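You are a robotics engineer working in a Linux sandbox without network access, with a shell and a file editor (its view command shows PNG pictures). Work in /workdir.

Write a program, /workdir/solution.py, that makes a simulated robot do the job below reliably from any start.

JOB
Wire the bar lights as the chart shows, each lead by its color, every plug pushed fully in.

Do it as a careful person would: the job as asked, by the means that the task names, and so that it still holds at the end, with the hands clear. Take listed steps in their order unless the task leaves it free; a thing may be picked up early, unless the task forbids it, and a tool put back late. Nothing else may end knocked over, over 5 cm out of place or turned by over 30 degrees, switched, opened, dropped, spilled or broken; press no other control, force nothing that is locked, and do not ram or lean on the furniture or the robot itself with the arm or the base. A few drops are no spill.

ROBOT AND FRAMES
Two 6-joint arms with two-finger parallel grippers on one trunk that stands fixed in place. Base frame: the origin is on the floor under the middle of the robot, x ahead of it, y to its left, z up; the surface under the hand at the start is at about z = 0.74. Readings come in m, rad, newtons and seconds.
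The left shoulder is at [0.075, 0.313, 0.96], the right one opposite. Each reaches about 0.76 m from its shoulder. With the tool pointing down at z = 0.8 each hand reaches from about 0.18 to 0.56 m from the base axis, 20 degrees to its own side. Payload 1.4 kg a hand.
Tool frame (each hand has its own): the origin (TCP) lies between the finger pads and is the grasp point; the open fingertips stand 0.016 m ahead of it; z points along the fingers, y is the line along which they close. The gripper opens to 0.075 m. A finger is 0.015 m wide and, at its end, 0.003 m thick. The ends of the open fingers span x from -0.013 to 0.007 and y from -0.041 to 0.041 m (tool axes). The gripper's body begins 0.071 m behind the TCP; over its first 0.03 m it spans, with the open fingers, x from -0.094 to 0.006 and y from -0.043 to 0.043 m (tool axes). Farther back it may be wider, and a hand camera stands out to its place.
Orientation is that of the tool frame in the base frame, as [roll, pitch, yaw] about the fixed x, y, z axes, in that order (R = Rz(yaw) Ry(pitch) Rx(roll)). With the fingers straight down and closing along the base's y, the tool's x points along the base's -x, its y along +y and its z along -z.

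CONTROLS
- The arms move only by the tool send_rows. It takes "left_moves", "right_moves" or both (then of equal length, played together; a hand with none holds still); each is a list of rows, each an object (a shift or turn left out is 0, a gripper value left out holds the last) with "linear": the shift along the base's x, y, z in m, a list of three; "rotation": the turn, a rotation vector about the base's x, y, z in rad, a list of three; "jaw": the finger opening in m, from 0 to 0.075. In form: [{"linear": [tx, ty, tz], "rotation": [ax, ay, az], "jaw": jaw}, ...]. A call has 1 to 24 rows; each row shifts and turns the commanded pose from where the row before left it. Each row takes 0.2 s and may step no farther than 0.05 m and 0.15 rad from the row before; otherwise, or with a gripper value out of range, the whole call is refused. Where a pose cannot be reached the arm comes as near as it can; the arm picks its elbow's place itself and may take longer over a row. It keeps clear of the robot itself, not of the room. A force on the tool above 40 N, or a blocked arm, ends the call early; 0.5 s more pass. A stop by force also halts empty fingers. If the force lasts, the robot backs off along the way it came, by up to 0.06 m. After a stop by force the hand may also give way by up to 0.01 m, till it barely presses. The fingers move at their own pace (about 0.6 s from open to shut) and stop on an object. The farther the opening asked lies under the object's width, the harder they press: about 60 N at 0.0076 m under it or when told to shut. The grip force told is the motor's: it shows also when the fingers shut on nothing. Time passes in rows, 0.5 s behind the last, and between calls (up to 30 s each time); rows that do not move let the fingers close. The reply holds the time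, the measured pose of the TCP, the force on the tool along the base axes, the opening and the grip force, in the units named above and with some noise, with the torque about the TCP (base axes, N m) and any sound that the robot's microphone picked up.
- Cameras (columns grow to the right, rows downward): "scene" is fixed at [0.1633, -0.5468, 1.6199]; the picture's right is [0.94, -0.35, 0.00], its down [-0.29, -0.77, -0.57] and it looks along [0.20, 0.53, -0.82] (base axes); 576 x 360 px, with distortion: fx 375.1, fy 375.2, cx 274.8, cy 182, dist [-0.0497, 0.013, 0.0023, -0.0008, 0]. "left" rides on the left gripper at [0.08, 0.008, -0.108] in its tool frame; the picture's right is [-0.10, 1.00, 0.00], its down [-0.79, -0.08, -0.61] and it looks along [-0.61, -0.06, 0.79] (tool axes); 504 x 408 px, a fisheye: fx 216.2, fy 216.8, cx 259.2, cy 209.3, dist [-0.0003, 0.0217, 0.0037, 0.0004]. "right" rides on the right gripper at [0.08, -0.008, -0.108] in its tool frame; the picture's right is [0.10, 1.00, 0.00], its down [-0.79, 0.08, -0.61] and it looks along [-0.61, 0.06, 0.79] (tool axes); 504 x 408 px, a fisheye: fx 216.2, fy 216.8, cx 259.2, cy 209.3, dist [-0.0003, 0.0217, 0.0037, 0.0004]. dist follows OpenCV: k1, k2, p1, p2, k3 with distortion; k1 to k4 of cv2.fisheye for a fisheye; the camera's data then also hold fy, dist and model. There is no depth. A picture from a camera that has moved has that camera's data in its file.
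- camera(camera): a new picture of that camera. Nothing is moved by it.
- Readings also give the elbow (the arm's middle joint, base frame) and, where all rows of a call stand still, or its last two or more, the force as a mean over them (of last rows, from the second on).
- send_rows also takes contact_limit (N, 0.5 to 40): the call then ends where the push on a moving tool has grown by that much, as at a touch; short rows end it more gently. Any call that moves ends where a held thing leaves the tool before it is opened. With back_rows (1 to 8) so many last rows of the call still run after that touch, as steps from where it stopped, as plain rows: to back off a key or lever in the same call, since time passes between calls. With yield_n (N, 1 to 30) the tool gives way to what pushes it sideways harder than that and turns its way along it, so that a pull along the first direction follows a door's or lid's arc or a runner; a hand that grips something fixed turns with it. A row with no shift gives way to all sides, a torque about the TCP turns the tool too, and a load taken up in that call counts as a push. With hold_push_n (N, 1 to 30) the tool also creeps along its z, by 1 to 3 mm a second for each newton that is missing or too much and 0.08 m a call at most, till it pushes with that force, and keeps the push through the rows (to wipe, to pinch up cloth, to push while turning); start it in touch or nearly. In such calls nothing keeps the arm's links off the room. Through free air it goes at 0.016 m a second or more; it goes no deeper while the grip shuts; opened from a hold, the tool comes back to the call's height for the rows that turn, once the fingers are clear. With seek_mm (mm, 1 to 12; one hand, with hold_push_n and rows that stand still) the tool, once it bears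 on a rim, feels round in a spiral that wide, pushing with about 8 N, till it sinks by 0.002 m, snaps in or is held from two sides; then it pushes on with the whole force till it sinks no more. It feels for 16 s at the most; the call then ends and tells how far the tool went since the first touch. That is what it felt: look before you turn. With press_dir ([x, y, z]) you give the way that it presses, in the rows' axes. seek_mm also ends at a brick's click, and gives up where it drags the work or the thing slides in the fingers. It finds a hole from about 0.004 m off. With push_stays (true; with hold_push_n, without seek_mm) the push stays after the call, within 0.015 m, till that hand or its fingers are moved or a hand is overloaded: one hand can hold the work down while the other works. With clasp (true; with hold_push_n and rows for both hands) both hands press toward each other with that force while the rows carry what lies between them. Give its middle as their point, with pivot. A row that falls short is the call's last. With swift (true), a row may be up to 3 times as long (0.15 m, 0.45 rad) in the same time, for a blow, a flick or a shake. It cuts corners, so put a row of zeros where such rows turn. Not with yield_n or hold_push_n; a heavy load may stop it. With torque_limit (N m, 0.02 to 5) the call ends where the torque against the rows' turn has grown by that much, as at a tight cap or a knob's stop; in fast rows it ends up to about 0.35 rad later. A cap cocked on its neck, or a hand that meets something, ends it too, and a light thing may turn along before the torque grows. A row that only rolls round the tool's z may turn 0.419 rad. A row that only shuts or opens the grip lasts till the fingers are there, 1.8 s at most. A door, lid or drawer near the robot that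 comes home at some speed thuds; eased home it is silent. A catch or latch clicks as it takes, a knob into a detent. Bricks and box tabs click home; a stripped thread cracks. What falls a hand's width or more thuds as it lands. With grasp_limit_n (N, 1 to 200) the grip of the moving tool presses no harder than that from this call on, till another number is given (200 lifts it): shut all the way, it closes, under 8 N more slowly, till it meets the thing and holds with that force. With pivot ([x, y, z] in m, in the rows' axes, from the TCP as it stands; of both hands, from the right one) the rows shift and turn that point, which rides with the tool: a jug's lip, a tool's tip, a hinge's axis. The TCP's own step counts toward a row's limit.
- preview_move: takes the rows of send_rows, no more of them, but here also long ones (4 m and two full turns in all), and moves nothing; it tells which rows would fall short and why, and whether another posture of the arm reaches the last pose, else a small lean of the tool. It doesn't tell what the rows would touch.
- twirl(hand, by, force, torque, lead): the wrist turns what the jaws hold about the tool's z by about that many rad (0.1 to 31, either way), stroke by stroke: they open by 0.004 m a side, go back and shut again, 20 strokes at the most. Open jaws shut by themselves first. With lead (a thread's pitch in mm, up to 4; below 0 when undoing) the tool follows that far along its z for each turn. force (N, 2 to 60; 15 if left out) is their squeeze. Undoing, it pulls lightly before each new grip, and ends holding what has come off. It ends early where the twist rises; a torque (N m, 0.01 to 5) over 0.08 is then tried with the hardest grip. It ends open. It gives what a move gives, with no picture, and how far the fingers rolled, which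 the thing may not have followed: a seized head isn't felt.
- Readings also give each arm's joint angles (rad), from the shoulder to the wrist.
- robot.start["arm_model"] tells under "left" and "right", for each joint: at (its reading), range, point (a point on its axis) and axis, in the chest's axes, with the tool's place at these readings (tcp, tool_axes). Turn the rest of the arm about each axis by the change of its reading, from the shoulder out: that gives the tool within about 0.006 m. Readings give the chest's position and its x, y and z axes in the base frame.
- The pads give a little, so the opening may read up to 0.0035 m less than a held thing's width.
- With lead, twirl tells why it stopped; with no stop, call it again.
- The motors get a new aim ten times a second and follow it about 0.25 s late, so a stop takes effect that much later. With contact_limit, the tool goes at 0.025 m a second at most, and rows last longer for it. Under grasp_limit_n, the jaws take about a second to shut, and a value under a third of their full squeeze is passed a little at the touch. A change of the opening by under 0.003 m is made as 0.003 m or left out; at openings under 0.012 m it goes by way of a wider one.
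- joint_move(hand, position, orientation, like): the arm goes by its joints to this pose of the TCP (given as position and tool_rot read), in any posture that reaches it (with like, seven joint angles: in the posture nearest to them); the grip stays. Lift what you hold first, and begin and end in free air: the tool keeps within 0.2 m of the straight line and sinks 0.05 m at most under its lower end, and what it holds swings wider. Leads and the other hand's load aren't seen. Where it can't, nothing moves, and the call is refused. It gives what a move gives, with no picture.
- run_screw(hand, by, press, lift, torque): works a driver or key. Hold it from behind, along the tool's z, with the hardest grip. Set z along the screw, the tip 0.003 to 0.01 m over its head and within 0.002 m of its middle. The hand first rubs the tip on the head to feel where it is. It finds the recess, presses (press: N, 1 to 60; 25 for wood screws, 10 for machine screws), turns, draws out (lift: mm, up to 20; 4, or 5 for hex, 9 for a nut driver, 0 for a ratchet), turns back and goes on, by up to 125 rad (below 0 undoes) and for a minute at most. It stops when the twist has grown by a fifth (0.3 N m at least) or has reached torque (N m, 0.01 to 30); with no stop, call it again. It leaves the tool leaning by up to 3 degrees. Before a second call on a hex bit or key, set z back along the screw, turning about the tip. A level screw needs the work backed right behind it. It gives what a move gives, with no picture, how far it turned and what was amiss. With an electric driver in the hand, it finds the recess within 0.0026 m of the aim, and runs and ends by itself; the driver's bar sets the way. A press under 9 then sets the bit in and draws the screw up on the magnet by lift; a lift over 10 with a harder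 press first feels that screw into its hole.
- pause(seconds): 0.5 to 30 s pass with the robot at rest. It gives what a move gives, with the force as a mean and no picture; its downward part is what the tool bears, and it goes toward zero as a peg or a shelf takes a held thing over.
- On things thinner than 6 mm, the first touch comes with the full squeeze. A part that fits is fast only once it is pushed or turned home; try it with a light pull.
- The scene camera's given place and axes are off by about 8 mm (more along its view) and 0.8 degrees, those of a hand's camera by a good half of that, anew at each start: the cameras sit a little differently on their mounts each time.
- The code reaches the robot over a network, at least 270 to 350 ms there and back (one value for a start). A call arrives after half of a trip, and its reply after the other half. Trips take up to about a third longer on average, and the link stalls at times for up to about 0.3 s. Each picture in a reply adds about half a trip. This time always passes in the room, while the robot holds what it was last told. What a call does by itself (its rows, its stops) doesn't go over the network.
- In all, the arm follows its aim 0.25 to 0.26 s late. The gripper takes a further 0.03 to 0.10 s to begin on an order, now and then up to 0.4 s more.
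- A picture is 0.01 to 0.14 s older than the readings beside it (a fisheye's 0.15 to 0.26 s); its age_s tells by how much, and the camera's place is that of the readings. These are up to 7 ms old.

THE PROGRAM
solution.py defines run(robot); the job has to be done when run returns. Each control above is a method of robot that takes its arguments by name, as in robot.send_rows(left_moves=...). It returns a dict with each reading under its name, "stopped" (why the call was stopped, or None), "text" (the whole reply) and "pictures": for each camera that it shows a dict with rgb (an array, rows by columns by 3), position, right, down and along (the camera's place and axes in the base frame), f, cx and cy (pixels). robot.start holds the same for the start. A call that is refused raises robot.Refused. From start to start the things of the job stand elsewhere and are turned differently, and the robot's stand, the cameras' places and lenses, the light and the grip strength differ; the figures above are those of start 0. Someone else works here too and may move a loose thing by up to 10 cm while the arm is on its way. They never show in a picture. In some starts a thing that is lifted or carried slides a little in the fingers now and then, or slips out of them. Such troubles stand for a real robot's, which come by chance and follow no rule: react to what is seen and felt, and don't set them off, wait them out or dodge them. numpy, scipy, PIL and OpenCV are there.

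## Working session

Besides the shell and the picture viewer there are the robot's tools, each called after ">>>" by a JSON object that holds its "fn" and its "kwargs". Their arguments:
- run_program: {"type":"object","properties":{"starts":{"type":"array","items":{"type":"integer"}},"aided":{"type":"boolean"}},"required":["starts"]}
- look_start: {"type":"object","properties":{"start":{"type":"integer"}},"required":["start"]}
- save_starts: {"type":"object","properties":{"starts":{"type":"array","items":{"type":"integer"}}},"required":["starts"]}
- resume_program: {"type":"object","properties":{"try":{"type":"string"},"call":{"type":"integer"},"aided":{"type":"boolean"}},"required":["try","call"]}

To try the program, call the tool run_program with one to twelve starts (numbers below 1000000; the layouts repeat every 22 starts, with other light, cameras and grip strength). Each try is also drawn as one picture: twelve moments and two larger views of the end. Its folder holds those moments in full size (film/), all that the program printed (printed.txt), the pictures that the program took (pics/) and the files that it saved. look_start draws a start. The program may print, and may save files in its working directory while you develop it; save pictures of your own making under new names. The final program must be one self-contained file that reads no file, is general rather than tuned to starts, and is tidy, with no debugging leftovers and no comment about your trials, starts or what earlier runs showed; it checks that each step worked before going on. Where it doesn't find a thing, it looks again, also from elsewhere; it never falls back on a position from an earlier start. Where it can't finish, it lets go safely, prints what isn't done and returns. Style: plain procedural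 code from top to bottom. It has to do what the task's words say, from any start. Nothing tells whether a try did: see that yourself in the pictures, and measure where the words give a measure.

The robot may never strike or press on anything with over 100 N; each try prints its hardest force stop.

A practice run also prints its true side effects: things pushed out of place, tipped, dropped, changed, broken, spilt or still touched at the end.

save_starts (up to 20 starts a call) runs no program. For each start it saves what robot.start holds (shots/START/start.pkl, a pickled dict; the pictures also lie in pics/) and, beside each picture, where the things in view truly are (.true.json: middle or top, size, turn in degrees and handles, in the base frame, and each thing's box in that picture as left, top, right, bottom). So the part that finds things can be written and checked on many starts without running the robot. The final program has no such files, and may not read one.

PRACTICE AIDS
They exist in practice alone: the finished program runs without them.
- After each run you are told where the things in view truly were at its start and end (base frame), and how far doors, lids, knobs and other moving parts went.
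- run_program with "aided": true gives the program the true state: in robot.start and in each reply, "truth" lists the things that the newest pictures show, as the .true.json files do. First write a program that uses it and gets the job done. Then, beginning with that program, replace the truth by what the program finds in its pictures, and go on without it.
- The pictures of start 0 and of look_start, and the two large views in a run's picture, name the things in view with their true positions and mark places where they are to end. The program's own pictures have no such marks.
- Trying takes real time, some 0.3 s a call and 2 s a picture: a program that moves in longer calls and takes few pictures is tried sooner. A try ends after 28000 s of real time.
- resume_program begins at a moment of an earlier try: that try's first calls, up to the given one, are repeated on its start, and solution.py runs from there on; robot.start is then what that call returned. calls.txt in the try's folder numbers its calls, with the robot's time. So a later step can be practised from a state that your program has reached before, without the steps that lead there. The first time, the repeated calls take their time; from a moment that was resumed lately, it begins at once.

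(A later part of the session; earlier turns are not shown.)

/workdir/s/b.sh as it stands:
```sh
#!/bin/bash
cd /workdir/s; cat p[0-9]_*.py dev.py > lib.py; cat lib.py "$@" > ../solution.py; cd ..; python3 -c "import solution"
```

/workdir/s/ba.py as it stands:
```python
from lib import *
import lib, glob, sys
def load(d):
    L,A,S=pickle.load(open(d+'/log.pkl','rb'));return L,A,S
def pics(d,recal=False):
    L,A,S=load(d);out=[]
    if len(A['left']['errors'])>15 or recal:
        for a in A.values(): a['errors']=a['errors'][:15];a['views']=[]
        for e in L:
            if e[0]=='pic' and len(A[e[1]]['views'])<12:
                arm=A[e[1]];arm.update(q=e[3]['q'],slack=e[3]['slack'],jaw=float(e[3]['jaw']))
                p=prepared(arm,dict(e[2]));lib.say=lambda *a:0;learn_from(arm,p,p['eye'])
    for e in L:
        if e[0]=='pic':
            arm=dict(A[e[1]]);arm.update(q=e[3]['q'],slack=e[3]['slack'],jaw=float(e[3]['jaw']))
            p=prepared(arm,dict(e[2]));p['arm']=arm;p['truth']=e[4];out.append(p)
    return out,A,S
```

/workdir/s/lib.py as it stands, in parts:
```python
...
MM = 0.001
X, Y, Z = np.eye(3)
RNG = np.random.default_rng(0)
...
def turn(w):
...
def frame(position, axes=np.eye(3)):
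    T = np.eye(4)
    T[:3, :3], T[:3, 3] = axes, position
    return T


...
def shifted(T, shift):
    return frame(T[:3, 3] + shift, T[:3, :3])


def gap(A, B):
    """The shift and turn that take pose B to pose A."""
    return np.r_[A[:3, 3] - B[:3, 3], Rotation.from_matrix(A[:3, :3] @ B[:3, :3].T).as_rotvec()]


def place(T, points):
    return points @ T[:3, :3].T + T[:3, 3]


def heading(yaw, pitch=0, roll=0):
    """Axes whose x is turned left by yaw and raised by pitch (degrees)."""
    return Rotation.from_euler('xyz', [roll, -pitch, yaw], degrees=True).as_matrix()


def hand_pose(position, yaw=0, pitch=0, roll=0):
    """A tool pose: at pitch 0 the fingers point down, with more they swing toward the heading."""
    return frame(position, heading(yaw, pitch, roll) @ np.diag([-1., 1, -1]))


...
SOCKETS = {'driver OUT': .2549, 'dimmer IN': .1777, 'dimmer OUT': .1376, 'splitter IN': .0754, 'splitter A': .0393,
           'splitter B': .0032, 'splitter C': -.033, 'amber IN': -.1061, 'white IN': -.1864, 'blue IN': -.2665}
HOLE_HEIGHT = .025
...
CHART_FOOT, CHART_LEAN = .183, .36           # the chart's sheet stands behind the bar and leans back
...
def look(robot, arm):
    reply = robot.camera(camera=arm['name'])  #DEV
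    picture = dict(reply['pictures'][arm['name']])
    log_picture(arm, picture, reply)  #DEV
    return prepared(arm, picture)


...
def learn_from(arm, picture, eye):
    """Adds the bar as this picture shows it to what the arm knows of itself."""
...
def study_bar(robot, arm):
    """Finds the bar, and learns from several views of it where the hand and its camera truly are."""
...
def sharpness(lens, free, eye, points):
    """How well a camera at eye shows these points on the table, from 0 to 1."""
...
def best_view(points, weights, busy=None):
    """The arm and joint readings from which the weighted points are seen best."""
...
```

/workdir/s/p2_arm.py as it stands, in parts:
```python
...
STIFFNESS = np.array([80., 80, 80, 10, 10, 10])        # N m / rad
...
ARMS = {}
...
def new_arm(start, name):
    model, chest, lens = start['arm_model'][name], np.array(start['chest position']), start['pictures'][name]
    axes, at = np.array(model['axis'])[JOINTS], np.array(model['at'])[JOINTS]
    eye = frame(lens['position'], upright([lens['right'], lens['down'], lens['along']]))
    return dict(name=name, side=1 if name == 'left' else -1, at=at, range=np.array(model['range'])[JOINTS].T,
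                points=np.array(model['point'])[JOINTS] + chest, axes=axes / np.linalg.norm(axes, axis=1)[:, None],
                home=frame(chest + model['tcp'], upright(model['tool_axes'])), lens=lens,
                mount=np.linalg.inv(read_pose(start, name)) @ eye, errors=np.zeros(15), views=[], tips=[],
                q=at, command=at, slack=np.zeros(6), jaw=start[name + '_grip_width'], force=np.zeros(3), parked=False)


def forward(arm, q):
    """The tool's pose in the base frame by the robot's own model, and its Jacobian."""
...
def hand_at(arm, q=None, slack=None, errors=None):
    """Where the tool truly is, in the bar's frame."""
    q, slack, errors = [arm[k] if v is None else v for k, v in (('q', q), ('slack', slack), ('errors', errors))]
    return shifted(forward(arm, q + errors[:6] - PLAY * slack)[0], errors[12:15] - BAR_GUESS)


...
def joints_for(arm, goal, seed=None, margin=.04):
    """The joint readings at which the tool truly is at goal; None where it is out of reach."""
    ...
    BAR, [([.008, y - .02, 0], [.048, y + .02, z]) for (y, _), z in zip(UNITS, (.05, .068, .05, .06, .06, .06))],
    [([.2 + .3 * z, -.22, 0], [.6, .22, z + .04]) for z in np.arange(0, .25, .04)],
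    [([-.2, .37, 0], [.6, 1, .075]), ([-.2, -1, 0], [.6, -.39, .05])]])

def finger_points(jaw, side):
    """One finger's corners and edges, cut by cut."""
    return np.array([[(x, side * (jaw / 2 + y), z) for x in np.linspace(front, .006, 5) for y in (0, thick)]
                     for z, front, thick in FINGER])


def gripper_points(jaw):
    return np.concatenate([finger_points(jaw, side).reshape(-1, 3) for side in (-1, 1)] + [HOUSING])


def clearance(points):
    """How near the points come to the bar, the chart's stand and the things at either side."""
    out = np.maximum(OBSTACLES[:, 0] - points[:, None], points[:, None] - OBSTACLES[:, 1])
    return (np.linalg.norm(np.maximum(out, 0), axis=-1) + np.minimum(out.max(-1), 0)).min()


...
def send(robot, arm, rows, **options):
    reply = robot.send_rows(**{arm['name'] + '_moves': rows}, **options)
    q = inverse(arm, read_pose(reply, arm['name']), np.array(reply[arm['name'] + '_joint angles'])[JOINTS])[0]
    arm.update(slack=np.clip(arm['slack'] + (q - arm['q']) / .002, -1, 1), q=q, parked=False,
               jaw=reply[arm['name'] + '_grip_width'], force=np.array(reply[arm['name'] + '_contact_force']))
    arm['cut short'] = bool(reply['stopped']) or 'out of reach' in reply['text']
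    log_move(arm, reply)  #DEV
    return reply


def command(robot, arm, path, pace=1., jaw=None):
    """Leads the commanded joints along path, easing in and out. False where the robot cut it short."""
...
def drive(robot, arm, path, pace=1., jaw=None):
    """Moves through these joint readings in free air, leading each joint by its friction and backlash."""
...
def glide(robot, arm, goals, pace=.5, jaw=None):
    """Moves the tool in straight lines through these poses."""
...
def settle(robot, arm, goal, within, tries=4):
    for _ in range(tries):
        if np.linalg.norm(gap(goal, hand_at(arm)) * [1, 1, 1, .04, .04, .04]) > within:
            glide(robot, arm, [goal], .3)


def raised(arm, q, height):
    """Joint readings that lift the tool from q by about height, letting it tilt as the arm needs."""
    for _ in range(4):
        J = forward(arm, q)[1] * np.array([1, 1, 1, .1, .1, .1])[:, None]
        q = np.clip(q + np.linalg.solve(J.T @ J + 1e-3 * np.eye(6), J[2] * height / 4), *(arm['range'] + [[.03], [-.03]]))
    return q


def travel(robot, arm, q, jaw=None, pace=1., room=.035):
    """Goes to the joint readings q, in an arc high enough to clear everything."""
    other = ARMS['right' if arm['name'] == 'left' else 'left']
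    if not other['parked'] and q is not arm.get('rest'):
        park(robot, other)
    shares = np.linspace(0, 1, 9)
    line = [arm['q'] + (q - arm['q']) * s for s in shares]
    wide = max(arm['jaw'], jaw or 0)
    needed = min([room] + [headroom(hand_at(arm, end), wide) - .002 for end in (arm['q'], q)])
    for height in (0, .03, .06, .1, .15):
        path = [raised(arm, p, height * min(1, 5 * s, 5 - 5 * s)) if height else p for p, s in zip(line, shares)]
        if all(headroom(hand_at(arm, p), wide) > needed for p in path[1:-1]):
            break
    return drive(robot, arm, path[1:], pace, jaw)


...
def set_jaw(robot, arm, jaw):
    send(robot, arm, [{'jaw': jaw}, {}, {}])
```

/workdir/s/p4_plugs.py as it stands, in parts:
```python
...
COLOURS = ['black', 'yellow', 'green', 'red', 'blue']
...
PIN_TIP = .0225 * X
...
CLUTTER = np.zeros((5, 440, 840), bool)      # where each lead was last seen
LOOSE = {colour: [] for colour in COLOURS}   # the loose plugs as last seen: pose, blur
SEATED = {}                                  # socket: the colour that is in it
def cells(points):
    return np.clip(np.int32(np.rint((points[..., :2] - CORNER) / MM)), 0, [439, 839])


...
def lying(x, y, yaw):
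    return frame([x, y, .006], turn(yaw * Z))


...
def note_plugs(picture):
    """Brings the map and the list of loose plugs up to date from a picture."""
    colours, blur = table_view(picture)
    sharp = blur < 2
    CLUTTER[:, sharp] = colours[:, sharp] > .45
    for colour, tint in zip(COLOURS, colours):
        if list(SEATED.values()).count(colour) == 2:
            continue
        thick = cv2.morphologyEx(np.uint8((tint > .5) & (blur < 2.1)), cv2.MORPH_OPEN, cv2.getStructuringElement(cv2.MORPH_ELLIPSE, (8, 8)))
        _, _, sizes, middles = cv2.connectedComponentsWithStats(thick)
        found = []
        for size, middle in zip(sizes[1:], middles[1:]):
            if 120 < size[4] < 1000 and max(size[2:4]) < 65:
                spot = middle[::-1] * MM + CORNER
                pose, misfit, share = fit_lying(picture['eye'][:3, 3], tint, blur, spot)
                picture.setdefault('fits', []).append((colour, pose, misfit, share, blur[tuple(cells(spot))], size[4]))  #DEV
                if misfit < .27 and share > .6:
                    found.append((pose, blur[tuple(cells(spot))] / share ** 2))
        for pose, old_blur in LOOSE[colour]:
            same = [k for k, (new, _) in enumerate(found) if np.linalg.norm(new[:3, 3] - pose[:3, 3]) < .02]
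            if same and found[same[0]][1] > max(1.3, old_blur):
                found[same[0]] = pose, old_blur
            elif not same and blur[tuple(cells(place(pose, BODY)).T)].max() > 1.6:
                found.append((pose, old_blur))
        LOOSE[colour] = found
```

```bash
cd /workdir; for r in 014 015 016 017; do echo == $r; tail -n 24 runs/${r}*/printed.txt | cut -c1-200; done; ls runs/017*; grep -n "hold_push" -r --include=*.py . | cut -c1-260 | head
```

```text
== 014
pre [-36.2 138.4  36. ] [ -0.3 -29.8   0.4] [-3.3  0.8  1.8] 0.011 [ -2.  10.  -6.   1. -10.  -6.]
pre [-33.6 137.6  35.7] [  0.  -29.8  -0.2] [-3.8  1.2  0.8] 0.011 [ 6.  9. -4. -5. 10. -4.]
[  8.03  -0.92   4.11  -4.38 -30.94   2.92]
10 [-28.3 138.6  36.1] [  0.6 -30.8  -0.4] [-9.9  0.1 -1.7] 0.011 [  -3.  -21.  -51. -221.   35.    0.]
82.9 [-28.  138.5  36.1] [  0.6 -30.9  -0.4] [-7.5  0.9 -2.9] 0.011 [  -3.  -22.  -50. -220.   34.    0.]
[([0.445, 0.218, 0.765], 90), ([0.418, -0.086, 0.746], 90)]
92.2 [-27.8 138.5  36. ] [  0.6 -30.9  -0.4] [-9.4  0.7 -1.6] 0.011 [  -3.  -23.  -49. -220.   35.    1.]
[([0.446, 0.218, 0.765], 90), ([0.418, -0.086, 0.746], 90)]
10 [-25.7 138.3  37. ] [  1.2 -29.2  -0.8] [-12.4   1.5  -1.1] 0.011 [  -3.  -38.   -3. -283.   33.    2.]
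[([0.447, 0.218, 0.766], 89), ([0.418, -0.086, 0.746], 90)]
12 [-24.5 138.   38.3] [  1.8 -27.1  -1.1] [-15.2   2.    0.2] 0.011 [  -2.  -55.   50. -357.   34.    4.]
[([0.447, 0.218, 0.766], 86), ([0.418, -0.086, 0.746], 90)]
14 [-23.1 137.8  39.7] [  2.4 -24.5  -1.4] [-16.8   0.9  -1. ] 0.011 [   0.  -78.  115. -444.   38.    5.]
[([0.447, 0.218, 0.767], 84), ([0.418, -0.086, 0.746], 90)]
16 [-21.6 137.4  40.8] [  2.7 -21.8  -1.5] [-19.2   0.5  -0.8] 0.011 [   2. -106.  183. -531.   43.    5.]
[([0.447, 0.218, 0.768], 81), ([0.418, -0.086, 0.746], 90)]
  ! stopped in row 8 (left hand): the arm was blocked; the commanded pose is now the measured one ['stops so far: 1', 'stopped in row 8 (left hand): the arm was blocked; the commanded pose is now the 
18 [-26.2 137.1  42. ] [  3.  -17.2  -1.9] [-0.7  0.5 -2.9] 0.011 [   4. -140.  265. -658.   56.    8.]
[([0.447, 0.218, 0.769], 77), ([0.418, -0.086, 0.746], 90)]
  ! None ['stops so far: 1']
20 [-21.5 137.2  45.5] [ 4.2 -9.5 -2.2] [-8.9  0.6 -4.7] 0.011 [  10. -251.  489. -907.   65.   12.]
[([0.448, 0.218, 0.772], 69), ([0.418, -0.086, 0.746], 90)]
== 015
pre [-38.8 136.6  36.8] [ -0.1 -34.8  -0.2] [ 3.  -0.9 -2. ] 0.011 [  4. -19.   8. -13.  11.  -2.]
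pre [-35.  138.   32.8] [ -0.1 -34.5  -0. ] [-2.7 -1.4  5.9] 0.011 [ -1.  13.  12. -26.  16.   8.]
[([0.442, 0.218, 0.763], 95), ([0.418, -0.086, 0.746], 90)]
[  7.65  -0.92   4.46  -4.66 -29.85   3.03]
4 [-33.3 138.3  32.4] [ -0.2 -35.2   0.5] [-5.8 -0.4  1.3] 0.011 [ -7.   1. -13. -96.  24.   3.]
[([0.444, 0.218, 0.763], 95), ([0.418, -0.086, 0.746], 90)]
8 [-31.3 138.1  32.8] [ -0.3 -35.8   0.7] [-7.6  0.2 -1.2] 0.011 [ -10.  -10.  -37. -171.   36.    1.]
[([0.445, 0.218, 0.763], 96), ([0.418, -0.086, 0.746], 90)]
10 [-30.1 137.9  33.1] [ -0.5 -36.    0.9] [-9.3  0.4  0.1] 0.011 [ -11.  -17.  -45. -214.   43.   -0.]
[([0.445, 0.218, 0.763], 96), ([0.418, -0.086, 0.746], 90)]
10 [-27.6 137.6  34.2] [  0.1 -34.4   0.6] [-12.8  -0.1   0.3] 0.011 [ -11.  -26.   -2. -277.   42.   -0.]
[([0.447, 0.218, 0.763], 94), ([0.418, -0.086, 0.746], 90)]
12 [-25.9 137.6  35.3] [  0.8 -32.5   0.2] [-15.1   0.4  -1.1] 0.011 [ -10.  -38.   45. -348.   43.    2.]
[([0.447, 0.218, 0.764], 92), ([0.418, -0.086, 0.746], 90)]
14 [-24.6 137.7  36.9] [  1.4 -30.1  -0.1] [-17.   -0.8   0.4] 0.011 [  -8.  -52.  101. -432.   47.    3.]
[([0.448, 0.218, 0.765], 90), ([0.418, -0.086, 0.746], 90)]
  ! None ['heard: snap']
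16 [-19.4 137.7  37.8] [  1.6 -28.   -0.2] [-19.2   0.6   2.1] 0.011 [  -2.  -79.  171. -512.   54.    5.]
[([0.452, 0.218, 0.766], 87), ([0.418, -0.086, 0.746], 90)]
18 [-17.9 137.7  39. ] [  2.3 -24.6  -0.6] [-21.    0.4   1. ] 0.011 [   0. -110.  253. -623.   59.    8.]
[([0.451, 0.218, 0.767], 84), ([0.418, -0.086, 0.746], 90)]
== 016
pre [-34.4 137.2  35.6] [  0.2 -30.   -0.4] [-2.5  0.9  1. ] 0.011 [  2.  12. -14.   5.   5.  -7.]
9 [-29.2 137.6  36.4] [  0.6 -30.8  -0.6] [-6.3  0.4 -1. ] 0.011 [  -3.  -16.  -53. -193.   31.   -2.]
11 [-27.7 138.   36.2] [  0.8 -31.1  -0.7] [-8.6 -0.2 -1.1] 0.011 [  -3.  -19.  -52. -187.   27.    0.]
13 [-26.2 138.   36.1] [  0.9 -31.5  -0.6] [-13.9   0.5   2.7] 0.011 [  -3.  -21.  -52. -178.   25.   -0.]
  ! None ['heard: snap']
15 [-21.1 138.8  35.2] [  1.2 -32.8  -0.4] [-15.3   1.1   5.3] 0.011 [  -6.  -30.  -52. -149.   13.   -1.]
17 [-20.3 139.1  35.7] [  1.4 -32.9  -0.5] [-22.   2.  10.] 0.011 [  -7.  -30.  -50. -150.    9.    0.]
19 [-19.6 139.   35.6] [  1.7 -33.1  -0.6] [-27.1   2.2  16. ] 0.011 [  -9.  -32.  -49. -146.    5.    2.]
  ! stopped in row 4 (left hand): the force on the tool passed its limit at 40 N (the readings are from after the stop); the commanded pose is now the measured one ['stops so far: 1, the hardest at 40
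21 [-25.4 138.6  35.5] [  2.2 -31.5  -1.3] [ 0.  -0.1 -2.6] 0.011 [ -14.  -28.  -44. -185.    5.    4.]
[([0.451, 0.218, 0.765], 92), ([0.418, -0.086, 0.746], 90)]
  ! None ['stops so far: 1, the hardest at 40 N']
again [-24.9 137.5  35.6] [ -0.  -30.1   0.3] [-6.3  0.5  2.8] 0.011 [ -6.  13. -19.   9. -14.   1.]
  ! None ['stops so far: 1, the hardest at 40 N']
('swift', 5) [-23.5 137.7  35.9] [ -0.2 -30.3   0.7] [-12.    0.3   1.5] 0.011 [ -10.   -1.  -43. -105.    5.   -2.]
  ! None ['stops so far: 1, the hardest at 40 N']
('swift', 8) [-22.1 137.6  36. ] [ -0.2 -30.4   0.8] [-16.2   2.    4.9] 0.011 [ -13.  -11.  -54. -175.   14.   -4.]
  ! None ['stops so far: 1, the hardest at 40 N']
('swift', 11) [-20.8 137.7  36.4] [ -0.3 -30.6   0.8] [-17.3   1.1   3.1] 0.011 [ -15.  -19.  -67. -243.   26.   -4.]
  ! None ['stops so far: 1, the hardest at 40 N']
('swift', 14) [-20.2 138.1  36.6] [ -0.3 -30.8   0.8] [-19.9   0.1   2.9] 0.011 [ -17.  -25.  -84. -309.   38.   -1.]
  ! stopped in row 4 (left hand): the arm was blocked; the commanded pose is now the measured one ['stops so far: 2, the hardest at 40 N', 'stopped in row 4 (left hand): the arm was blocked; the comma
('swift', 17) [-24.4 138.2  36.6] [ -0.2 -29.6   0.4] [ 0.2 -0.3 -2.9] 0.011 [ -22.  -30.  -97. -406.   57.    2.]
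[([0.452, 0.218, 0.765], 90), ([0.418, -0.086, 0.746], 90)]
== 017
pre [-34.4 137.2  35.6] [  0.2 -30.   -0.4] [-2.   0.5  1. ] 0.011 [  2.  12. -14.   5.   5.  -7.]
9 [-29.6 137.6  36.3] [  0.8 -30.6  -0.7] [-8.6  1.3 -1.4] 0.011 [  -4.  -17.  -49. -201.   31.   -1.]
(1, 12, np.float64(9.2)) [-26.  137.7  36.9] [  1.  -30.1  -0.7] [-13.1   0.3  -6.2] 0.011 [  -5.  -35.  -38. -296.   40.    0.]
  ! stopped in row 4 (left hand): the arm was blocked; the commanded pose is now the measured one []
(1, 15, np.float64(10.7)) [-30.2 137.7  37.2] [  1.2 -28.2  -1.1] [-0.7 -1.3 -1.4] 0.011 [  -9.  -45.  -33. -418.   61.    2.]
[([0.446, 0.218, 0.766], 88), ([0.418, -0.086, 0.746], 90)]
pre [-30.5 137.7  36. ] [  0.7 -28.7  -0.4] [-5.8 -0.5 11.8] 0.011 [-10.  16.  11. -45. -18.   4.]
9 [-26.3 138.   36.6] [ -0.1 -30.    0.5] [-12.3   0.2   7.9] 0.011 [ -14.   -6.  -44. -225.   20.   -1.]
  ! None ['heard: snap']
(0.5, 12, np.float64(9.2)) [-21.4 138.4  35.8] [ -0.7 -31.6   0.9] [-17.5   0.8   5.4] 0.011 [ -13.  -16.  -71. -251.   33.    1.]
(0.5, 15, np.float64(10.8)) [-20.4 138.3  35.9] [ -0.7 -31.9   1. ] [-21.7   0.6   5.8] 0.011 [ -16.  -24.  -89. -314.   42.   -0.]
  ! stopped in row 8 (left hand): the arm was blocked; the commanded pose is now the measured one []
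(0.5, 18, np.float64(11.9)) [-24.9 138.5  35.8] [ -0.7 -30.9   0.8] [ 0.  -0.7 -1.6] 0.011 [ -21.  -27. -105. -408.   61.    3.]
[([0.452, 0.218, 0.765], 91), ([0.418, -0.086, 0.746], 90)]
pre [-24.6 137.8  35.3] [ -0.2 -29.9   0.3] [-5.7  1.7  2.2] 0.011 [  4.  13. -12.   5.   8.  -9.]
9 [-21.7 138.7  36. ] [  0.2 -30.5   0. ] [-13.    1.4   2.3] 0.011 [  -4.  -12.  -54. -199.   32.   -5.]
(0, 12, np.float64(9.2)) [-21.4 139.3  35.7] [  0.7 -32.8   0.1] [-18.7   1.9   6. ] 0.011 [ -16.   -9. -111. -202.   24.   -8.]
(0, 15, np.float64(10.7)) [-21.1 139.4  34.9] [  0.8 -34.1   0.2] [-20.5   0.8   4.8] 0.011 [ -22.  -13. -151. -229.   26.   -9.]
(0, 18, np.float64(11.9)) [-20.7 139.6  34.9] [  0.6 -35.2   0.4] [-23.1   0.6   5.7] 0.011 [ -25.  -16. -186. -265.   35.   -9.]
(0, 21, np.float64(12.6)) [-19.9 139.6  34.7] [  0.6 -36.1   0.3] [-27.8   0.8   8.9] 0.011 [ -31.  -23. -215. -307.   41.   -7.]
  ! stopped in row 5 (left hand): the arm was blocked; the commanded pose is now the measured one []
(0, 24, np.float64(12.8)) [-26.  139.4  34.1] [  0.8 -34.8  -0.2] [ 0.3  0.7 -1.6] 0.011 [ -36.  -22. -233. -407.   60.   -3.]
[([0.451, 0.218, 0.764], 95), ([0.418, -0.086, 0.746], 90)]
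calls.txt
film
film.png
log.pkl
pics
printed.txt
solution.py
./runs/015_start0/solution.py:392:        r=note(robot.send_rows(left_moves=[{}]*8,hold_push_n=f,press_dir=list(d)));show(m,f);tell(snap(robot,m),'yellow')
./runs/017_start0/solution.py:393:            r=note(robot.send_rows(left_moves=[{'rotation':list(w/4),'linear':list(d*share/4)}]*4+[{}]*(0 if share==1 else 4),hold_push_n=f*u[0],press_dir=list(u)));show(m,(share,f,round(f*u[0],1)))
./runs/014_start0/solution.py:394:        r=note(robot.send_rows(left_moves=[{}]*8,hold_push_n=f,press_dir=list(d)));show(m,f);tell(snap(robot,m),'yellow');snap(robot,o)
./runs/016_start0/solution.py:391:        r=note(robot.send_rows(left_moves=[{'rotation':list(D[3:]*.45)}]*4,hold_push_n=f,press_dir=list(d)));show(m,f)
./runs/010_start0/solution.py:386:    r=note(robot.send_rows(left_moves=[{}]*10,hold_push_n=25,seek_mm=4,press_dir=[1,0,0]));show(m,r['time'])
./runs/010_start0/solution.py:388:    r=note(robot.send_rows(left_moves=[{}]*20,hold_push_n=25,press_dir=[1,0,0]));show(m,r['time'])
./runs/013_start0/solution.py:390:        r=command(robot,m,[c0+tau*f/KP],.3,hold_push_n=max(1,f-2),press_dir=[1,0,0]);show(m,(f,r["time"]))
```

```bash
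cd /workdir; tail -n 22 runs/017_start0/solution.py | cut -c1-330; echo; tail -n 22 runs/016_start0/solution.py | cut -c1-330
```

```text
    return x,np.sqrt(np.mean(s.fun**2))
def show(m,tag):
    F=hand_at(m);print(tag,(F[:3,3]*1e3).round(1),Rot.from_matrix(F[:3,:3]@np.diag([-1.,1,-1])).as_euler('xyz',degrees=True).round(1),m['force'],m['jaw'],((m['cmd']-m['q'])*1e3).round(0))
def tell(c,colour): print([(t['centre'],t['tilt']) for t in c['truth'] if t['name']==colour+' plug'])
np.set_printoptions(precision=2,suppress=True,linewidth=200)
KP=np.array([80,80,80,10,10,10.])
def run(robot):
    ARM.update(pickle.load(open('/workdir/runs/008_start0/log.pkl','rb'))[1]);m=ARM['left']
    y=G['dm']-G['ds']
    F=at(-.036,y,.025+.0109,0,30);glide(robot,m,F,.3)
    for share in (1,.5,0):
        F=at(-.033 if share==1 else -.025,y,.025+.0109,0,30);glide(robot,m,F,.3);show(m,'pre');c0=m['cmd'].copy()
        Jm=fk(m,m['q']+m['cal'][:6])[2];tau=Jm.T@np.r_[1,0,0,np.cross([.032,0,-.011],[1,0,0])]
        r=command(robot,m,[c0+tau*9/KP],.2);show(m,9)
        for f in (12,15,18,21,24):
            a=fk(m,m['cmd']);m['cmd']=c0+tau*f/KP;b=fk(m,m['cmd']);d=(b[0]-a[0]);w=logr(b[1]@a[1].T);u=d/np.linalg.norm(d)
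            r=note(robot.send_rows(left_moves=[{'rotation':list(w/4),'linear':list(d*share/4)}]*4+[{}]*(0 if share==1 else 4),hold_push_n=f*u[0],press_dir=list(u)));show(m,(share,f,round(f*u[0],1)))
            if r['stopped']:break
        tell(snap(robot,m),'yellow')
        if not r['stopped']:break
        m['cmd']=m['q'].copy()
    pickle.dump((LOG,ARM),open('log.pkl','wb'))

def show(m,tag):
    F=hand_at(m);print(tag,(F[:3,3]*1e3).round(1),Rot.from_matrix(F[:3,:3]@np.diag([-1.,1,-1])).as_euler('xyz',degrees=True).round(1),m['force'],m['jaw'],((m['cmd']-m['q'])*1e3).round(0))
def tell(c,colour): print([(t['centre'],t['tilt']) for t in c['truth'] if t['name']==colour+' plug'])
np.set_printoptions(precision=2,suppress=True,linewidth=200)
KP=np.array([80,80,80,10,10,10.])
def run(robot):
    ARM.update(pickle.load(open('/workdir/runs/008_start0/log.pkl','rb'))[1]);m=ARM['left']
    y=G['dm']-G['ds']
    F=at(-.036,y,.025+.0109,0,30);glide(robot,m,F,.3)
    F=at(-.033,y,.025+.0109,0,30);glide(robot,m,F,.3);show(m,'pre');c0=m['cmd'].copy()
    Jm=fk(m,m['q']+m['cal'][:6])[2];tau=Jm.T@np.r_[1,0,0,np.cross([.032,0,-.011],[1,0,0])];D=(Jm@(tau/KP));d=D[:3]/np.linalg.norm(D[:3])
    r=command(robot,m,[c0+tau*9/KP],.2);show(m,9)
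    for f in (11,13,15,17,19,21,23,25):
        r=note(robot.send_rows(left_moves=[{'rotation':list(D[3:]*.45)}]*4,hold_push_n=f,press_dir=list(d)));show(m,f)
        if r['stopped']:break
    tell(snap(robot,m),'yellow')
    m['cmd']=m['q'].copy();glide(robot,m,at(-.024,y,.036,0,30),.3);show(m,'again');c0=m['cmd'].copy()
    for f in (5,8,11,14,17,20,23):
        r=command(robot,m,[c0+tau*f/KP],.2,swift=True);show(m,('swift',f))
        if r['stopped']:break
    tell(snap(robot,m),'yellow')
    pickle.dump((LOG,ARM),open('log.pkl','wb'))
```

```bash
cd /workdir/s; cat >> t8.py <<'E'
np.set_printoptions(precision=1)
for d in sorted({r[0] for r in T}):
    print(d)
    for r in T:
        if r[0]==d and r[6]<1.25 and r[4]<.27 and r[1]>=30: print('  ',r[1],r[2][:3],r[10].round(),r[8][:2],end=';')
    print()
E
python3 t8.py | tail -n 12
```

```text
_start1
   30 bla [-110.  -27.] [ 1.1 -1.3];   31 bla [-112.  -24.] [-1.  2.];   31 yel [ -81. -192.] [ 0.6 -1.4];   32 gre [ 84. 205.] [-0.6  1.1];   32 red [100.  85.] [-0.8  1.4];   33 bla [  5. 340.] [ 1.2 -0.5];   33 blu [155. 212.] [0. 1.];   34 gre [  85. -180.] [-0.2 -1. ];   34 red [ 100. -299.] [-0.7  0.4];   34 blu [ 152. -173.] [-2.4 -1.4];   36 red [ 101. -299.] [ 0.1 -0.5];
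_start2
   30 bla [-121. -128.] [ 0.2 -1.5];   31 gre [ 126. -113.] [ 3.4 -0.4];   32 bla [-160.  255.] [-2.4  0.2];   32 yel [-30. 144.] [-0.6 -1.1];   34 yel [-28. 143.] [ 0.7 -2.2];   34 gre [151. 269.] [1.7 0.4];   35 yel [-108. -232.] [-0.1 -1.8];
_start4
   30 bla [ -62. -140.] [ 1.7 -3. ];   31 bla [ -64. -139.] [-0.3 -1.8];   31 yel [ -69. -231.] [-0.2 -2.8];   31 gre [  87. -146.] [ 0.3 -2. ];   32 yel [-129.  150.] [-2.3 -2.4];   33 yel [ -69. -229.] [ 0.3 -1.2];   33 blu [ 105. -193.] [ 0.8 -0.1];   35 gre [132. 236.] [1.8 0.1];
_start5
   31 yel [-21. 124.] [1.3 0.6];   31 red [ 95. 101.] [ 1.  -0.1];   33 bla [-78. 309.] [-2.1 -0. ];   34 yel [-21. 122.] [ 0.8 -0.9];   34 gre [128. -92.] [ 0.4 -2.3];   34 red [94. 98.] [ 0.1 -2.8];   35 yel [-147. -241.] [ 0.2 -1.2];
_start9
   31 bla [-11. -89.] [ 2.  -2.4];   32 yel [ -31. -249.] [0.8 0.2];   33 yel [-23. 133.] [ 0.4 -2.2];   34 yel [-22. 133.] [ 1.4 -2.1];   35 gre [133. 253.] [-0.2 -1.8];   36 yel [-22. 133.] [ 1.1 -2.1];   36 red [106. 126.] [ 0.5 -2.9];
start15
   32 bla [-129.  157.] [-2.6 -0.5];   33 red [ 100. -284.] [ 0.4 -2.3];   34 yel [-22. 275.] [ 1.9 -1.3];   34 blu [119. 205.] [ 1.3 -1. ];   35 gre [ 141. -112.] [ 1.3 -1. ];
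```

```bash
cd /workdir/s; python3 - <<'E'
s=open('p2_arm.py').read()
a=s.index("def raised(");b=s.index("def travel(")
s=s[:a]+'''def nearest(arm, goal, q, firmness=.1):
    """Joint readings that bring the tool to goal's place, turned as nearly like goal as the arm can."""
    low, high = arm['range'] + [[.04], [-.04]]
    low[2] = min(.55, max(low[2], q[2]))
    weights = np.array([1, 1, 1] + [firmness] * 3)
    return least_squares(lambda q: gap(goal, hand_at(arm, q)) * weights, np.clip(q, low + 1e-6, high - 1e-6),
                         bounds=(low, high), max_nfev=12).x


'''+s[b:]
s=s.replace("path = [raised(arm, p, height * min(1, 5 * s, 5 - 5 * s)) if height else p for p, s in zip(line, shares)]",
"lifts = height * np.minimum(1, 5 * np.minimum(shares, 1 - shares))\n        path = [nearest(arm, shifted(hand_at(arm, p), lift * Z), p) if lift else p for p, lift in zip(line, lifts)]")
s=s.replace("    arm['cut short'] =","    arm['snapped'] = arm['snapped'] or 'snap' in reply['text']\n    arm['cut short'] =")
s=s.replace("force=np.zeros(3), parked=False)","force=np.zeros(3),\n                parked=False, snapped=False)")
s=s.replace("[([.2 + .3 * z, -.22, 0], [.6, .22, z + .04]) for z in np.arange(0, .25, .04)]","[([CHART_FOOT + CHART_LEAN * z, -.213, 0], [.6, .213, z + .02]) for z in np.arange(0, .27, .02)]")
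s=s.replace("[([-.2, .37, 0], [.6, 1, .075]), ([-.2, -1, 0], [.6, -.39, .05])]","[([-.2, .383, 0], [.6, 1, .072]), ([-.2, -1, 0], [.6, -.44, .03])]")
open('p2_arm.py','w').write(s)
s=open('p4_plugs.py').read()
s+='''AREA = np.array(list(product([-.18, -.155, -.13, -.105, -.08, -.055, -.03, -.008, .066, .085, .11, .135, .16, .18],
                             np.arange(-.39, .37, .025), [.006])))


def find_plugs(robot, colour, count):
    """Looks about, first where they are suspected, till count loose plugs of this colour are seen well."""
    unseen = np.ones(len(AREA))
    for _ in range(14):
        if sum(blur < 1.8 for _, blur in LOOSE[colour]) >= count or unseen.max() < .6:
            break
        interest = 1. + 3 * cv2.dilate(np.uint8(CLUTTER[COLOURS.index(colour)]), np.ones((41, 41)))[tuple(cells(AREA).T)]
        for pose, blur in LOOSE[colour]:
            interest += 60 * (blur >= 1.8) * (np.linalg.norm(AREA - pose[:3, 3], axis=1) < .04)
        arm, q = best_view(AREA, interest * unseen ** 3 + 1e-6)
        travel(robot, arm, q, 0)
        picture = look(robot, arm)
        note_plugs(picture)
        unseen = np.minimum(unseen, 1 - sharpness(picture, picture['free'], picture['eye'], AREA))
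    return [pose for pose, blur in sorted(LOOSE[colour], key=lambda seen: seen[1] >= 1.8) if blur < 4][:count]


'''
s=s.replace("""                if misfit < .27 and share > .6:
                    found.append((pose, blur[tuple(cells(spot))] / share ** 2))""","""                if misfit < .3 and share > .3:
                    found.append((pose, blur[tuple(cells(spot))] / min(1, share + .15) ** 2))""")
s=s.replace("            return None, 1, 0\n","")
open('p4_plugs.py','w').write(s)
E
cat > p5_grip.py <<'E'
# ---------------------------------------------------------------- taking plugs up and laying them down

FINGERTIP = np.array([.0005, 0, .016])
OPENING = .022
# Grips on a lying plug: from the pin's side (1) or the cord's (0), pitch, roll about the plug.
GRIPS = list(product([0], (30, 24, 38, 12, 0), range(-45, 46, 5))) + list(product([1], (0, 12, 24), range(-45, 46, 5)))


def fit_to_insert(grip):
    return grip[0] == 0 and grip[1] > 20 and abs(grip[2]) <= 15


def grip_on(plug, grip, above=0):
    """The tool's pose for this grip: the fingertips on the surface that the plug lies on, or that much above it."""
    back, pitch, roll = grip
    axes = plug[:3, :3] @ turn(np.radians(roll) * X)
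    hand = frame(place(plug, -.002 * X), axes) @ hand_pose([0, 0, 0], 180 * back, pitch) @ frame(-FINGERTIP)
    tips = np.concatenate([finger_points(OPENING, side)[0] for side in (-1, 1)])
    height = place(hand, tips)[:, 2].min() - (plug[2, 3] - .006)
    return shifted(hand, (above - height) * axes[:, 2] / axes[2, 2])


def held_by(grip):
    """Where a plug taken with this grip lies in the tool's frame."""
    return np.linalg.inv(grip_on(lying(0, 0, 0), (*grip[:2], 0)))


def before_socket(socket, held, distance):
    """The tool's pose at which the held plug's pin points at the socket from this distance."""
    return frame([-distance, SOCKETS[socket], HOLE_HEIGHT] - PIN_TIP) @ np.linalg.inv(held)


def reaches(arm, poses, margin=.06):
    q = None
    for pose in poses:
        q = joints_for(arm, pose, q, margin)
        if q is None or q[2] < .45:
            return False
    return True


def sockets_in_reach(arm, sockets, held):
    return [s for s in sockets if reaches(arm, [before_socket(s, held, .04), before_socket(s, held, -.03)], .12)]


def room_for(plug, grip):
    return clearance(place(grip_on(plug, grip), gripper_points(OPENING)))


def crowded(plug, colour):
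    """Whether another lead lies where the fingertips have to go."""
    spots = place(plug, np.array(list(product(np.arange(-10, 8), (-14, -12, -10, -8, 8, 10, 12, 14), [0]))) * MM)
    return np.delete(CLUTTER, COLOURS.index(colour), 0).any(0)[tuple(cells(spots).T)].sum() > 4


def best_grip(plug, colour, sockets, worst=9.):
    """The cheapest way to take a plug, as cost, arm and grip; None where there is none."""
    options, tight = [], crowded(plug, colour)
    for arm in ARMS.values():
        serves = plug[0, 3] < 0 and not tight and sockets_in_reach(arm, sockets, held_by(GRIPS[0]))
        for grip in GRIPS:
            cost = abs(grip[2]) / 12 + abs(grip[1] - 30 * (1 - grip[0])) / 50 + 2 * (not (serves and fit_to_insert(grip))) + 2 * tight
            options.append((cost + (arm['side'] > 0) * (plug[0, 3] > 0), arm, grip))
    best = None
    for cost, arm, grip in sorted(options, key=lambda option: option[0]):
        if cost >= worst:
            break
        room = room_for(plug, grip)
        cost += max(0, .005 - room) / .002
        if cost < worst and room > 0 and reaches(arm, [grip_on(plug, grip), grip_on(plug, grip, .045)]):
            best, worst = (cost, arm, grip), cost
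    return best


def holding(arm):
    return .007 < arm['jaw'] < .0135


def take(robot, arm, colour, plug, grip):
    """Looks at the plug from close by, grips it and lifts it. False where it has moved or the grip fails."""
    travel(robot, arm, joints_for(arm, grip_on(plug, grip, .045), margin=0), OPENING)
    note_plugs(look(robot, arm))
    seen = [pose for pose, blur in LOOSE[colour] if np.linalg.norm(gap(pose, plug) * [1, 1, 1, 0, 0, .04]) < .014]
    if not seen or room_for(seen[0], grip) < -.002:
        return False
    plug = seen[0]
    above = .0045 if crowded(plug, colour) else -.003
    glide(robot, arm, [grip_on(plug, grip, .016)])
    settle(robot, arm, grip_on(plug, grip, .016), .002, 3)
    glide(robot, arm, [grip_on(plug, grip, above)], .3)
    say('down', gap(hand_at(arm), grip_on(plug, grip))[:3] * 1e3, above)  #DEV
    set_jaw(robot, arm, 0)
    say('shut', gap(hand_at(arm), grip_on(plug, grip))[:3] * 1e3, arm['jaw'])  #DEV
    LOOSE[colour] = [(pose, blur + 1.8) for pose, blur in LOOSE[colour] if pose is not plug]
    if not holding(arm):
        set_jaw(robot, arm, OPENING)
    glide(robot, arm, [grip_on(plug, grip, .045)], .4)
    if not holding(arm):
        LOOSE[colour].append((plug, 3.))
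    return holding(arm)


def resting_place(arm, grip, colour, sockets, other, wish):
    """A clear spot near wish where this hand can lay its plug down and from which the plug can be put in."""
    others = np.delete(CLUTTER, COLOURS.index(colour), 0).any(0)
    free = cv2.distanceTransform(np.uint8(~others), cv2.DIST_L2, 3) * MM
    options = []
    for x, y, yaw in RNG.uniform([-.14, wish[1] - .15, -2.2], [-.045, wish[1] + .15, 2.2], (1500, 3)):
        plug = lying(x, y, yaw)
        along = place(plug, np.outer([.015, 0, -.015, -.07], X))
        away = plug[:2, 3] - other[:2]
        if -.175 < along[3, 0] < -.03 and abs(y) < .33 and np.linalg.norm(away) < .34:
            bend = abs(np.angle(np.exp(1j * yaw) / complex(*away)))
            options.append((np.linalg.norm(plug[:2, 3] - wish[:2]) / .1 + bend + abs(yaw) / 2
                            + max(0, .028 - free[tuple(cells(along[:3]).T)].min()) / .003, plug))
    fallback = None
    for _, plug in sorted(options, key=lambda option: option[0]):
        if reaches(arm, [grip_on(plug, grip), grip_on(plug, grip, .05)]) and room_for(plug, grip) > .005:
            fallback = plug if fallback is None else fallback
            if all(best_grip(plug @ frame([0, 0, 0], heading(off)), colour, sockets, .6) for off in (-15, 15)):
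                return plug
    return fallback


def let_go(robot, arm, colour, plug, grip):
    """Lowers the held plug to the table and leaves it there."""
    glide(robot, arm, [grip_on(plug, grip, .001)], .4)
    set_jaw(robot, arm, OPENING)
    glide(robot, arm, [grip_on(plug, grip, .05)], .4)
    LOOSE[colour].append((plug, 3.))
    note_plugs(look(robot, arm))


def carry_over(robot, arm, grip, colour, sockets, other):
    """Hoists a whole lead by the held plug and lays it out straight before the bar."""
    hand, path = hand_at(arm), [arm['q']]
    way = np.r_[(other - hand[:3, 3])[:2], 0]
    for angle in np.radians([15, 30, 45, 60, 75]):
        spot = hand[:3, 3] + way * .7 * (1 - np.cos(angle)) + .47 * np.sin(angle) * Z
        path.append(nearest(arm, frame(np.minimum(spot, [.13, 1, 1]), hand[:3, :3]), path[-1], .01))
    for y in np.arange(-.36, 0, .03):
        landing = np.array([-.09, y, .42])
        over = nearest(arm, frame(landing + .09 * Z, hand[:3, :3]), path[-1], .01)
        if np.linalg.norm(hand_at(arm, over)[:3, 3] - landing - .09 * Z) < .015:
            break
    plug = resting_place(arm, grip, colour, sockets, landing + .04 * Y, landing + .36 * Y)
    end = grip_on(plug, grip, .04)
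    last = joints_for(arm, end, margin=0)
    down = [nearest(arm, frame(landing + (end[:3, 3] - landing) * s, hand_at(arm, over + (last - over) * s)[:3, :3]),
                    over + (last - over) * s, .01) for s in np.arange(0, 1, .125)]
    say('over', hand_at(arm, path[-1])[:3, 3] * 1e3, landing * 1e3, plug[:2, 3] * 1e3, plug[:2, 0])  #DEV
    LOOSE[colour] = [(lying(*landing[:2] + .03 * Y[:2], -np.pi / 2), 9.)]
    CLUTTER[COLOURS.index(colour)] = False
    for stretch, pace in ((path[1:], .6), ([over], .5), (down + [last], .5)):
        if not drive(robot, arm, stretch, pace) or not holding(arm):
            return
    let_go(robot, arm, colour, plug, grip)


E
cat > p6_insert.py <<'E'
# ---------------------------------------------------------------- plugging in

def pin_from(arm, held, socket):
    """Where the pin's tip is, measured from the socket's mouth."""
    return place(hand_at(arm) @ held, PIN_TIP) - [0, SOCKETS[socket], HOLE_HEIGHT]


def push_home(robot, arm, held, socket):
    """Pushes the pin in till the plug snaps. The soft joints are led by the torque that each has to bear."""
    rest, hand = arm['command'], hand_at(arm)
    lever = place(hand @ held, PIN_TIP) - hand[:3, 3]
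    lead = forward(arm, arm['q'])[1].T @ np.r_[X, np.cross(lever, X)] / STIFFNESS
    arm['snapped'] = False
    for force in (4, 9):
        command(robot, arm, [rest + force * lead], force / 40)
        say('push', force, pin_from(arm, held, socket) * 1e3, arm['force'])  #DEV
    for force in (12, 15, 18, 21):
        if arm['cut short'] or arm['snapped']:
            break
        step = gap(forward(arm, rest + force * lead)[0], forward(arm, arm['command'])[0])
        way = step[:3] / np.linalg.norm(step[:3])
        send(robot, arm, [{'linear': list(step[:3] / 8), 'rotation': list(step[3:] / 4)}] * 4 + [{}] * 4,
             hold_push_n=force * way[0], press_dir=list(way))
        arm['command'] = arm['q'] if arm['cut short'] else rest + force * lead
        say('push', force, pin_from(arm, held, socket) * 1e3, arm['force'], gap(hand_at(arm), hand)[3:] * 57)  #DEV
    if not arm['cut short']:
        command(robot, arm, [rest + 2 * lead], .4)
    say('eased', pin_from(arm, held, socket) * 1e3, arm['force'], gap(hand_at(arm), hand)[3:] * 57)  #DEV
    return arm['snapped']


def plug_in(robot, arm, colour, socket, held):
    travel(robot, arm, joints_for(arm, shifted(before_socket(socket, held, .03), .04 * Z), margin=0), pace=.7)
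    for attempt in range(4):
        glide(robot, arm, [before_socket(socket, held, .022)])
        picture = look(robot, arm)
        LOG.append(('held', colour, socket, held))  #DEV
        learn_from(arm, picture, picture['eye'])
        if not holding(arm):
            return False
        glide(robot, arm, [before_socket(socket, held, .004)], .3)
        settle(robot, arm, before_socket(socket, held, .004), .0012, 3)
        say('aimed', pin_from(arm, held, socket) * 1e3)  #DEV
        glide(robot, arm, [before_socket(socket, held, -.001)], .3)
        say('touch', pin_from(arm, held, socket) * 1e3)  #DEV
        if push_home(robot, arm, held, socket):
            set_jaw(robot, arm, OPENING)
            say('open', pin_from(arm, held, socket) * 1e3)  #DEV
            arm['command'] = arm['q']
            glide(robot, arm, [shifted(hand_at(arm), [-.005, 0, .05])], .4)
            SEATED[socket] = colour
            note_plugs(look(robot, arm))
            return True
        arm['command'] = arm['q']
    glide(robot, arm, [before_socket(socket, held, .03)])
    return False


E
cat > p9_main.py <<'E'
# ---------------------------------------------------------------- the job

def wire(robot, colour, ends):
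    for attempt in range(12):
        sockets = [s for s in ends if s not in SEATED]
        if not sockets:
            return True
        plugs = find_plugs(robot, colour, len(sockets))
        anchors = [np.array([-.03, SOCKETS[s], 0]) for s in ends if s in SEATED]
        options = []
        for plug in plugs:
            way = best_grip(plug, colour, sockets)
            if way:
                far = min(abs(plug[1, 3] - SOCKETS[s]) for s in sockets)
                options.append((way[0] + 8 * far * (plug[0, 3] < 0), way[1], way[2], plug))
        say('==', colour, [p[:2, 3] * 1e3 for p in plugs], [(round(o[0], 1), o[1]['name'], o[2]) for o in options], LOG[-1][0] == 'pic' and len(LOG))  #DEV
        if not options:
            return False
        _, arm, grip, plug = min(options, key=lambda option: option[0])
        others = anchors + [p[:3, 3] for p in plugs if p is not plug] + [place(plug, -.3 * X)]
        tight = crowded(plug, colour)
        if not take(robot, arm, colour, plug, grip):
            continue
        held = held_by(grip)
        within = sockets_in_reach(arm, sockets, held)
        if not anchors and max(plug[0, 3], others[0][0]) > .03:
            carry_over(robot, arm, (*grip[:2], 0), colour, sockets, others[0])
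        elif within and fit_to_insert(grip) and not tight:
            socket = min(within, key=lambda s: abs(SOCKETS[s] - plug[1, 3]))
            if not plug_in(robot, arm, colour, socket, held):
                return False
        else:
            spot = resting_place(arm, (*grip[:2], 0), colour, sockets, others[0], plug[:3, 3])
            say('rest', spot[:2, 3] * 1e3, spot[:2, 0])  #DEV
            travel(robot, arm, joints_for(arm, grip_on(spot, (*grip[:2], 0), .05), margin=0), pace=.7)
            let_go(robot, arm, colour, spot, (*grip[:2], 0))


def job(robot):
    for name in ('left', 'right'):
        ARMS[name] = new_arm(robot.start, name)
    for arm in ARMS.values():
        study_bar(robot, arm)
    chart = dict(black=('driver OUT', 'dimmer IN'), yellow=('dimmer OUT', 'splitter IN'), green=('splitter A', 'white IN'),
                 red=('splitter B', 'amber IN'), blue=('splitter C', 'blue IN'))
    for colour in ('yellow', 'black', 'blue', 'red', 'green'):
        if not wire(robot, colour, chart[colour]):
            say('FAILED', colour)
            break


E
cat > dev.py <<'E'
import pickle, time, traceback
np.set_printoptions(precision=1, suppress=True, linewidth=200)
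LOG = []
TEXT = []
def say(*a): TEXT.append(' '.join(map(str, a)))
def state(arm): return {k: np.copy(arm[k]) for k in ('q', 'slack', 'errors', 'jaw', 'command')}
def log_move(arm, reply):
    extra = [l for l in reply['text'].split('\n') if not l.startswith(('left_', 'right_', 'chest', 'time', 'left joints', 'right joints', 'stops so far', 'stopped in'))]
    if extra or reply['stopped']: say('  !', reply['time'], reply['stopped'], extra)
    LOG.append(('move', arm['name'], {k: v for k, v in reply.items() if k not in ('text', 'truth')}, state(arm)))
def log_picture(arm, picture, reply):
    say('  pic', sum(e[0] == 'pic' for e in LOG), 'call', sum(e[0] in ('pic', 'move') for e in LOG) + 1, 't', reply['time'], arm['name'])
    LOG.append(('pic', arm['name'], dict(picture), state(arm), reply.get('truth'), dict(SEATED)))
def dump(robot):
    pickle.dump((LOG, ARMS, robot.start), open('log.pkl', 'wb')); open('say.txt', 'w').write('\n'.join(TEXT))
def show(arm, tag):
    F = hand_at(arm); say(tag, F[:3, 3] * 1e3, Rotation.from_matrix(F[:3, :3] @ np.diag([-1., 1, -1])).as_euler('xyz', degrees=True), arm['force'], arm['jaw'])
def run(robot):
    try: job(robot)
    except Exception: print(traceback.format_exc()[-900:])
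    print('seated', len(SEATED), 'takes', sum(t.startswith('shut') for t in TEXT), 'pushes', sum(t.startswith('push 4') for t in TEXT))
    dump(robot)
E
./b.sh
```

```text
(no output)
```

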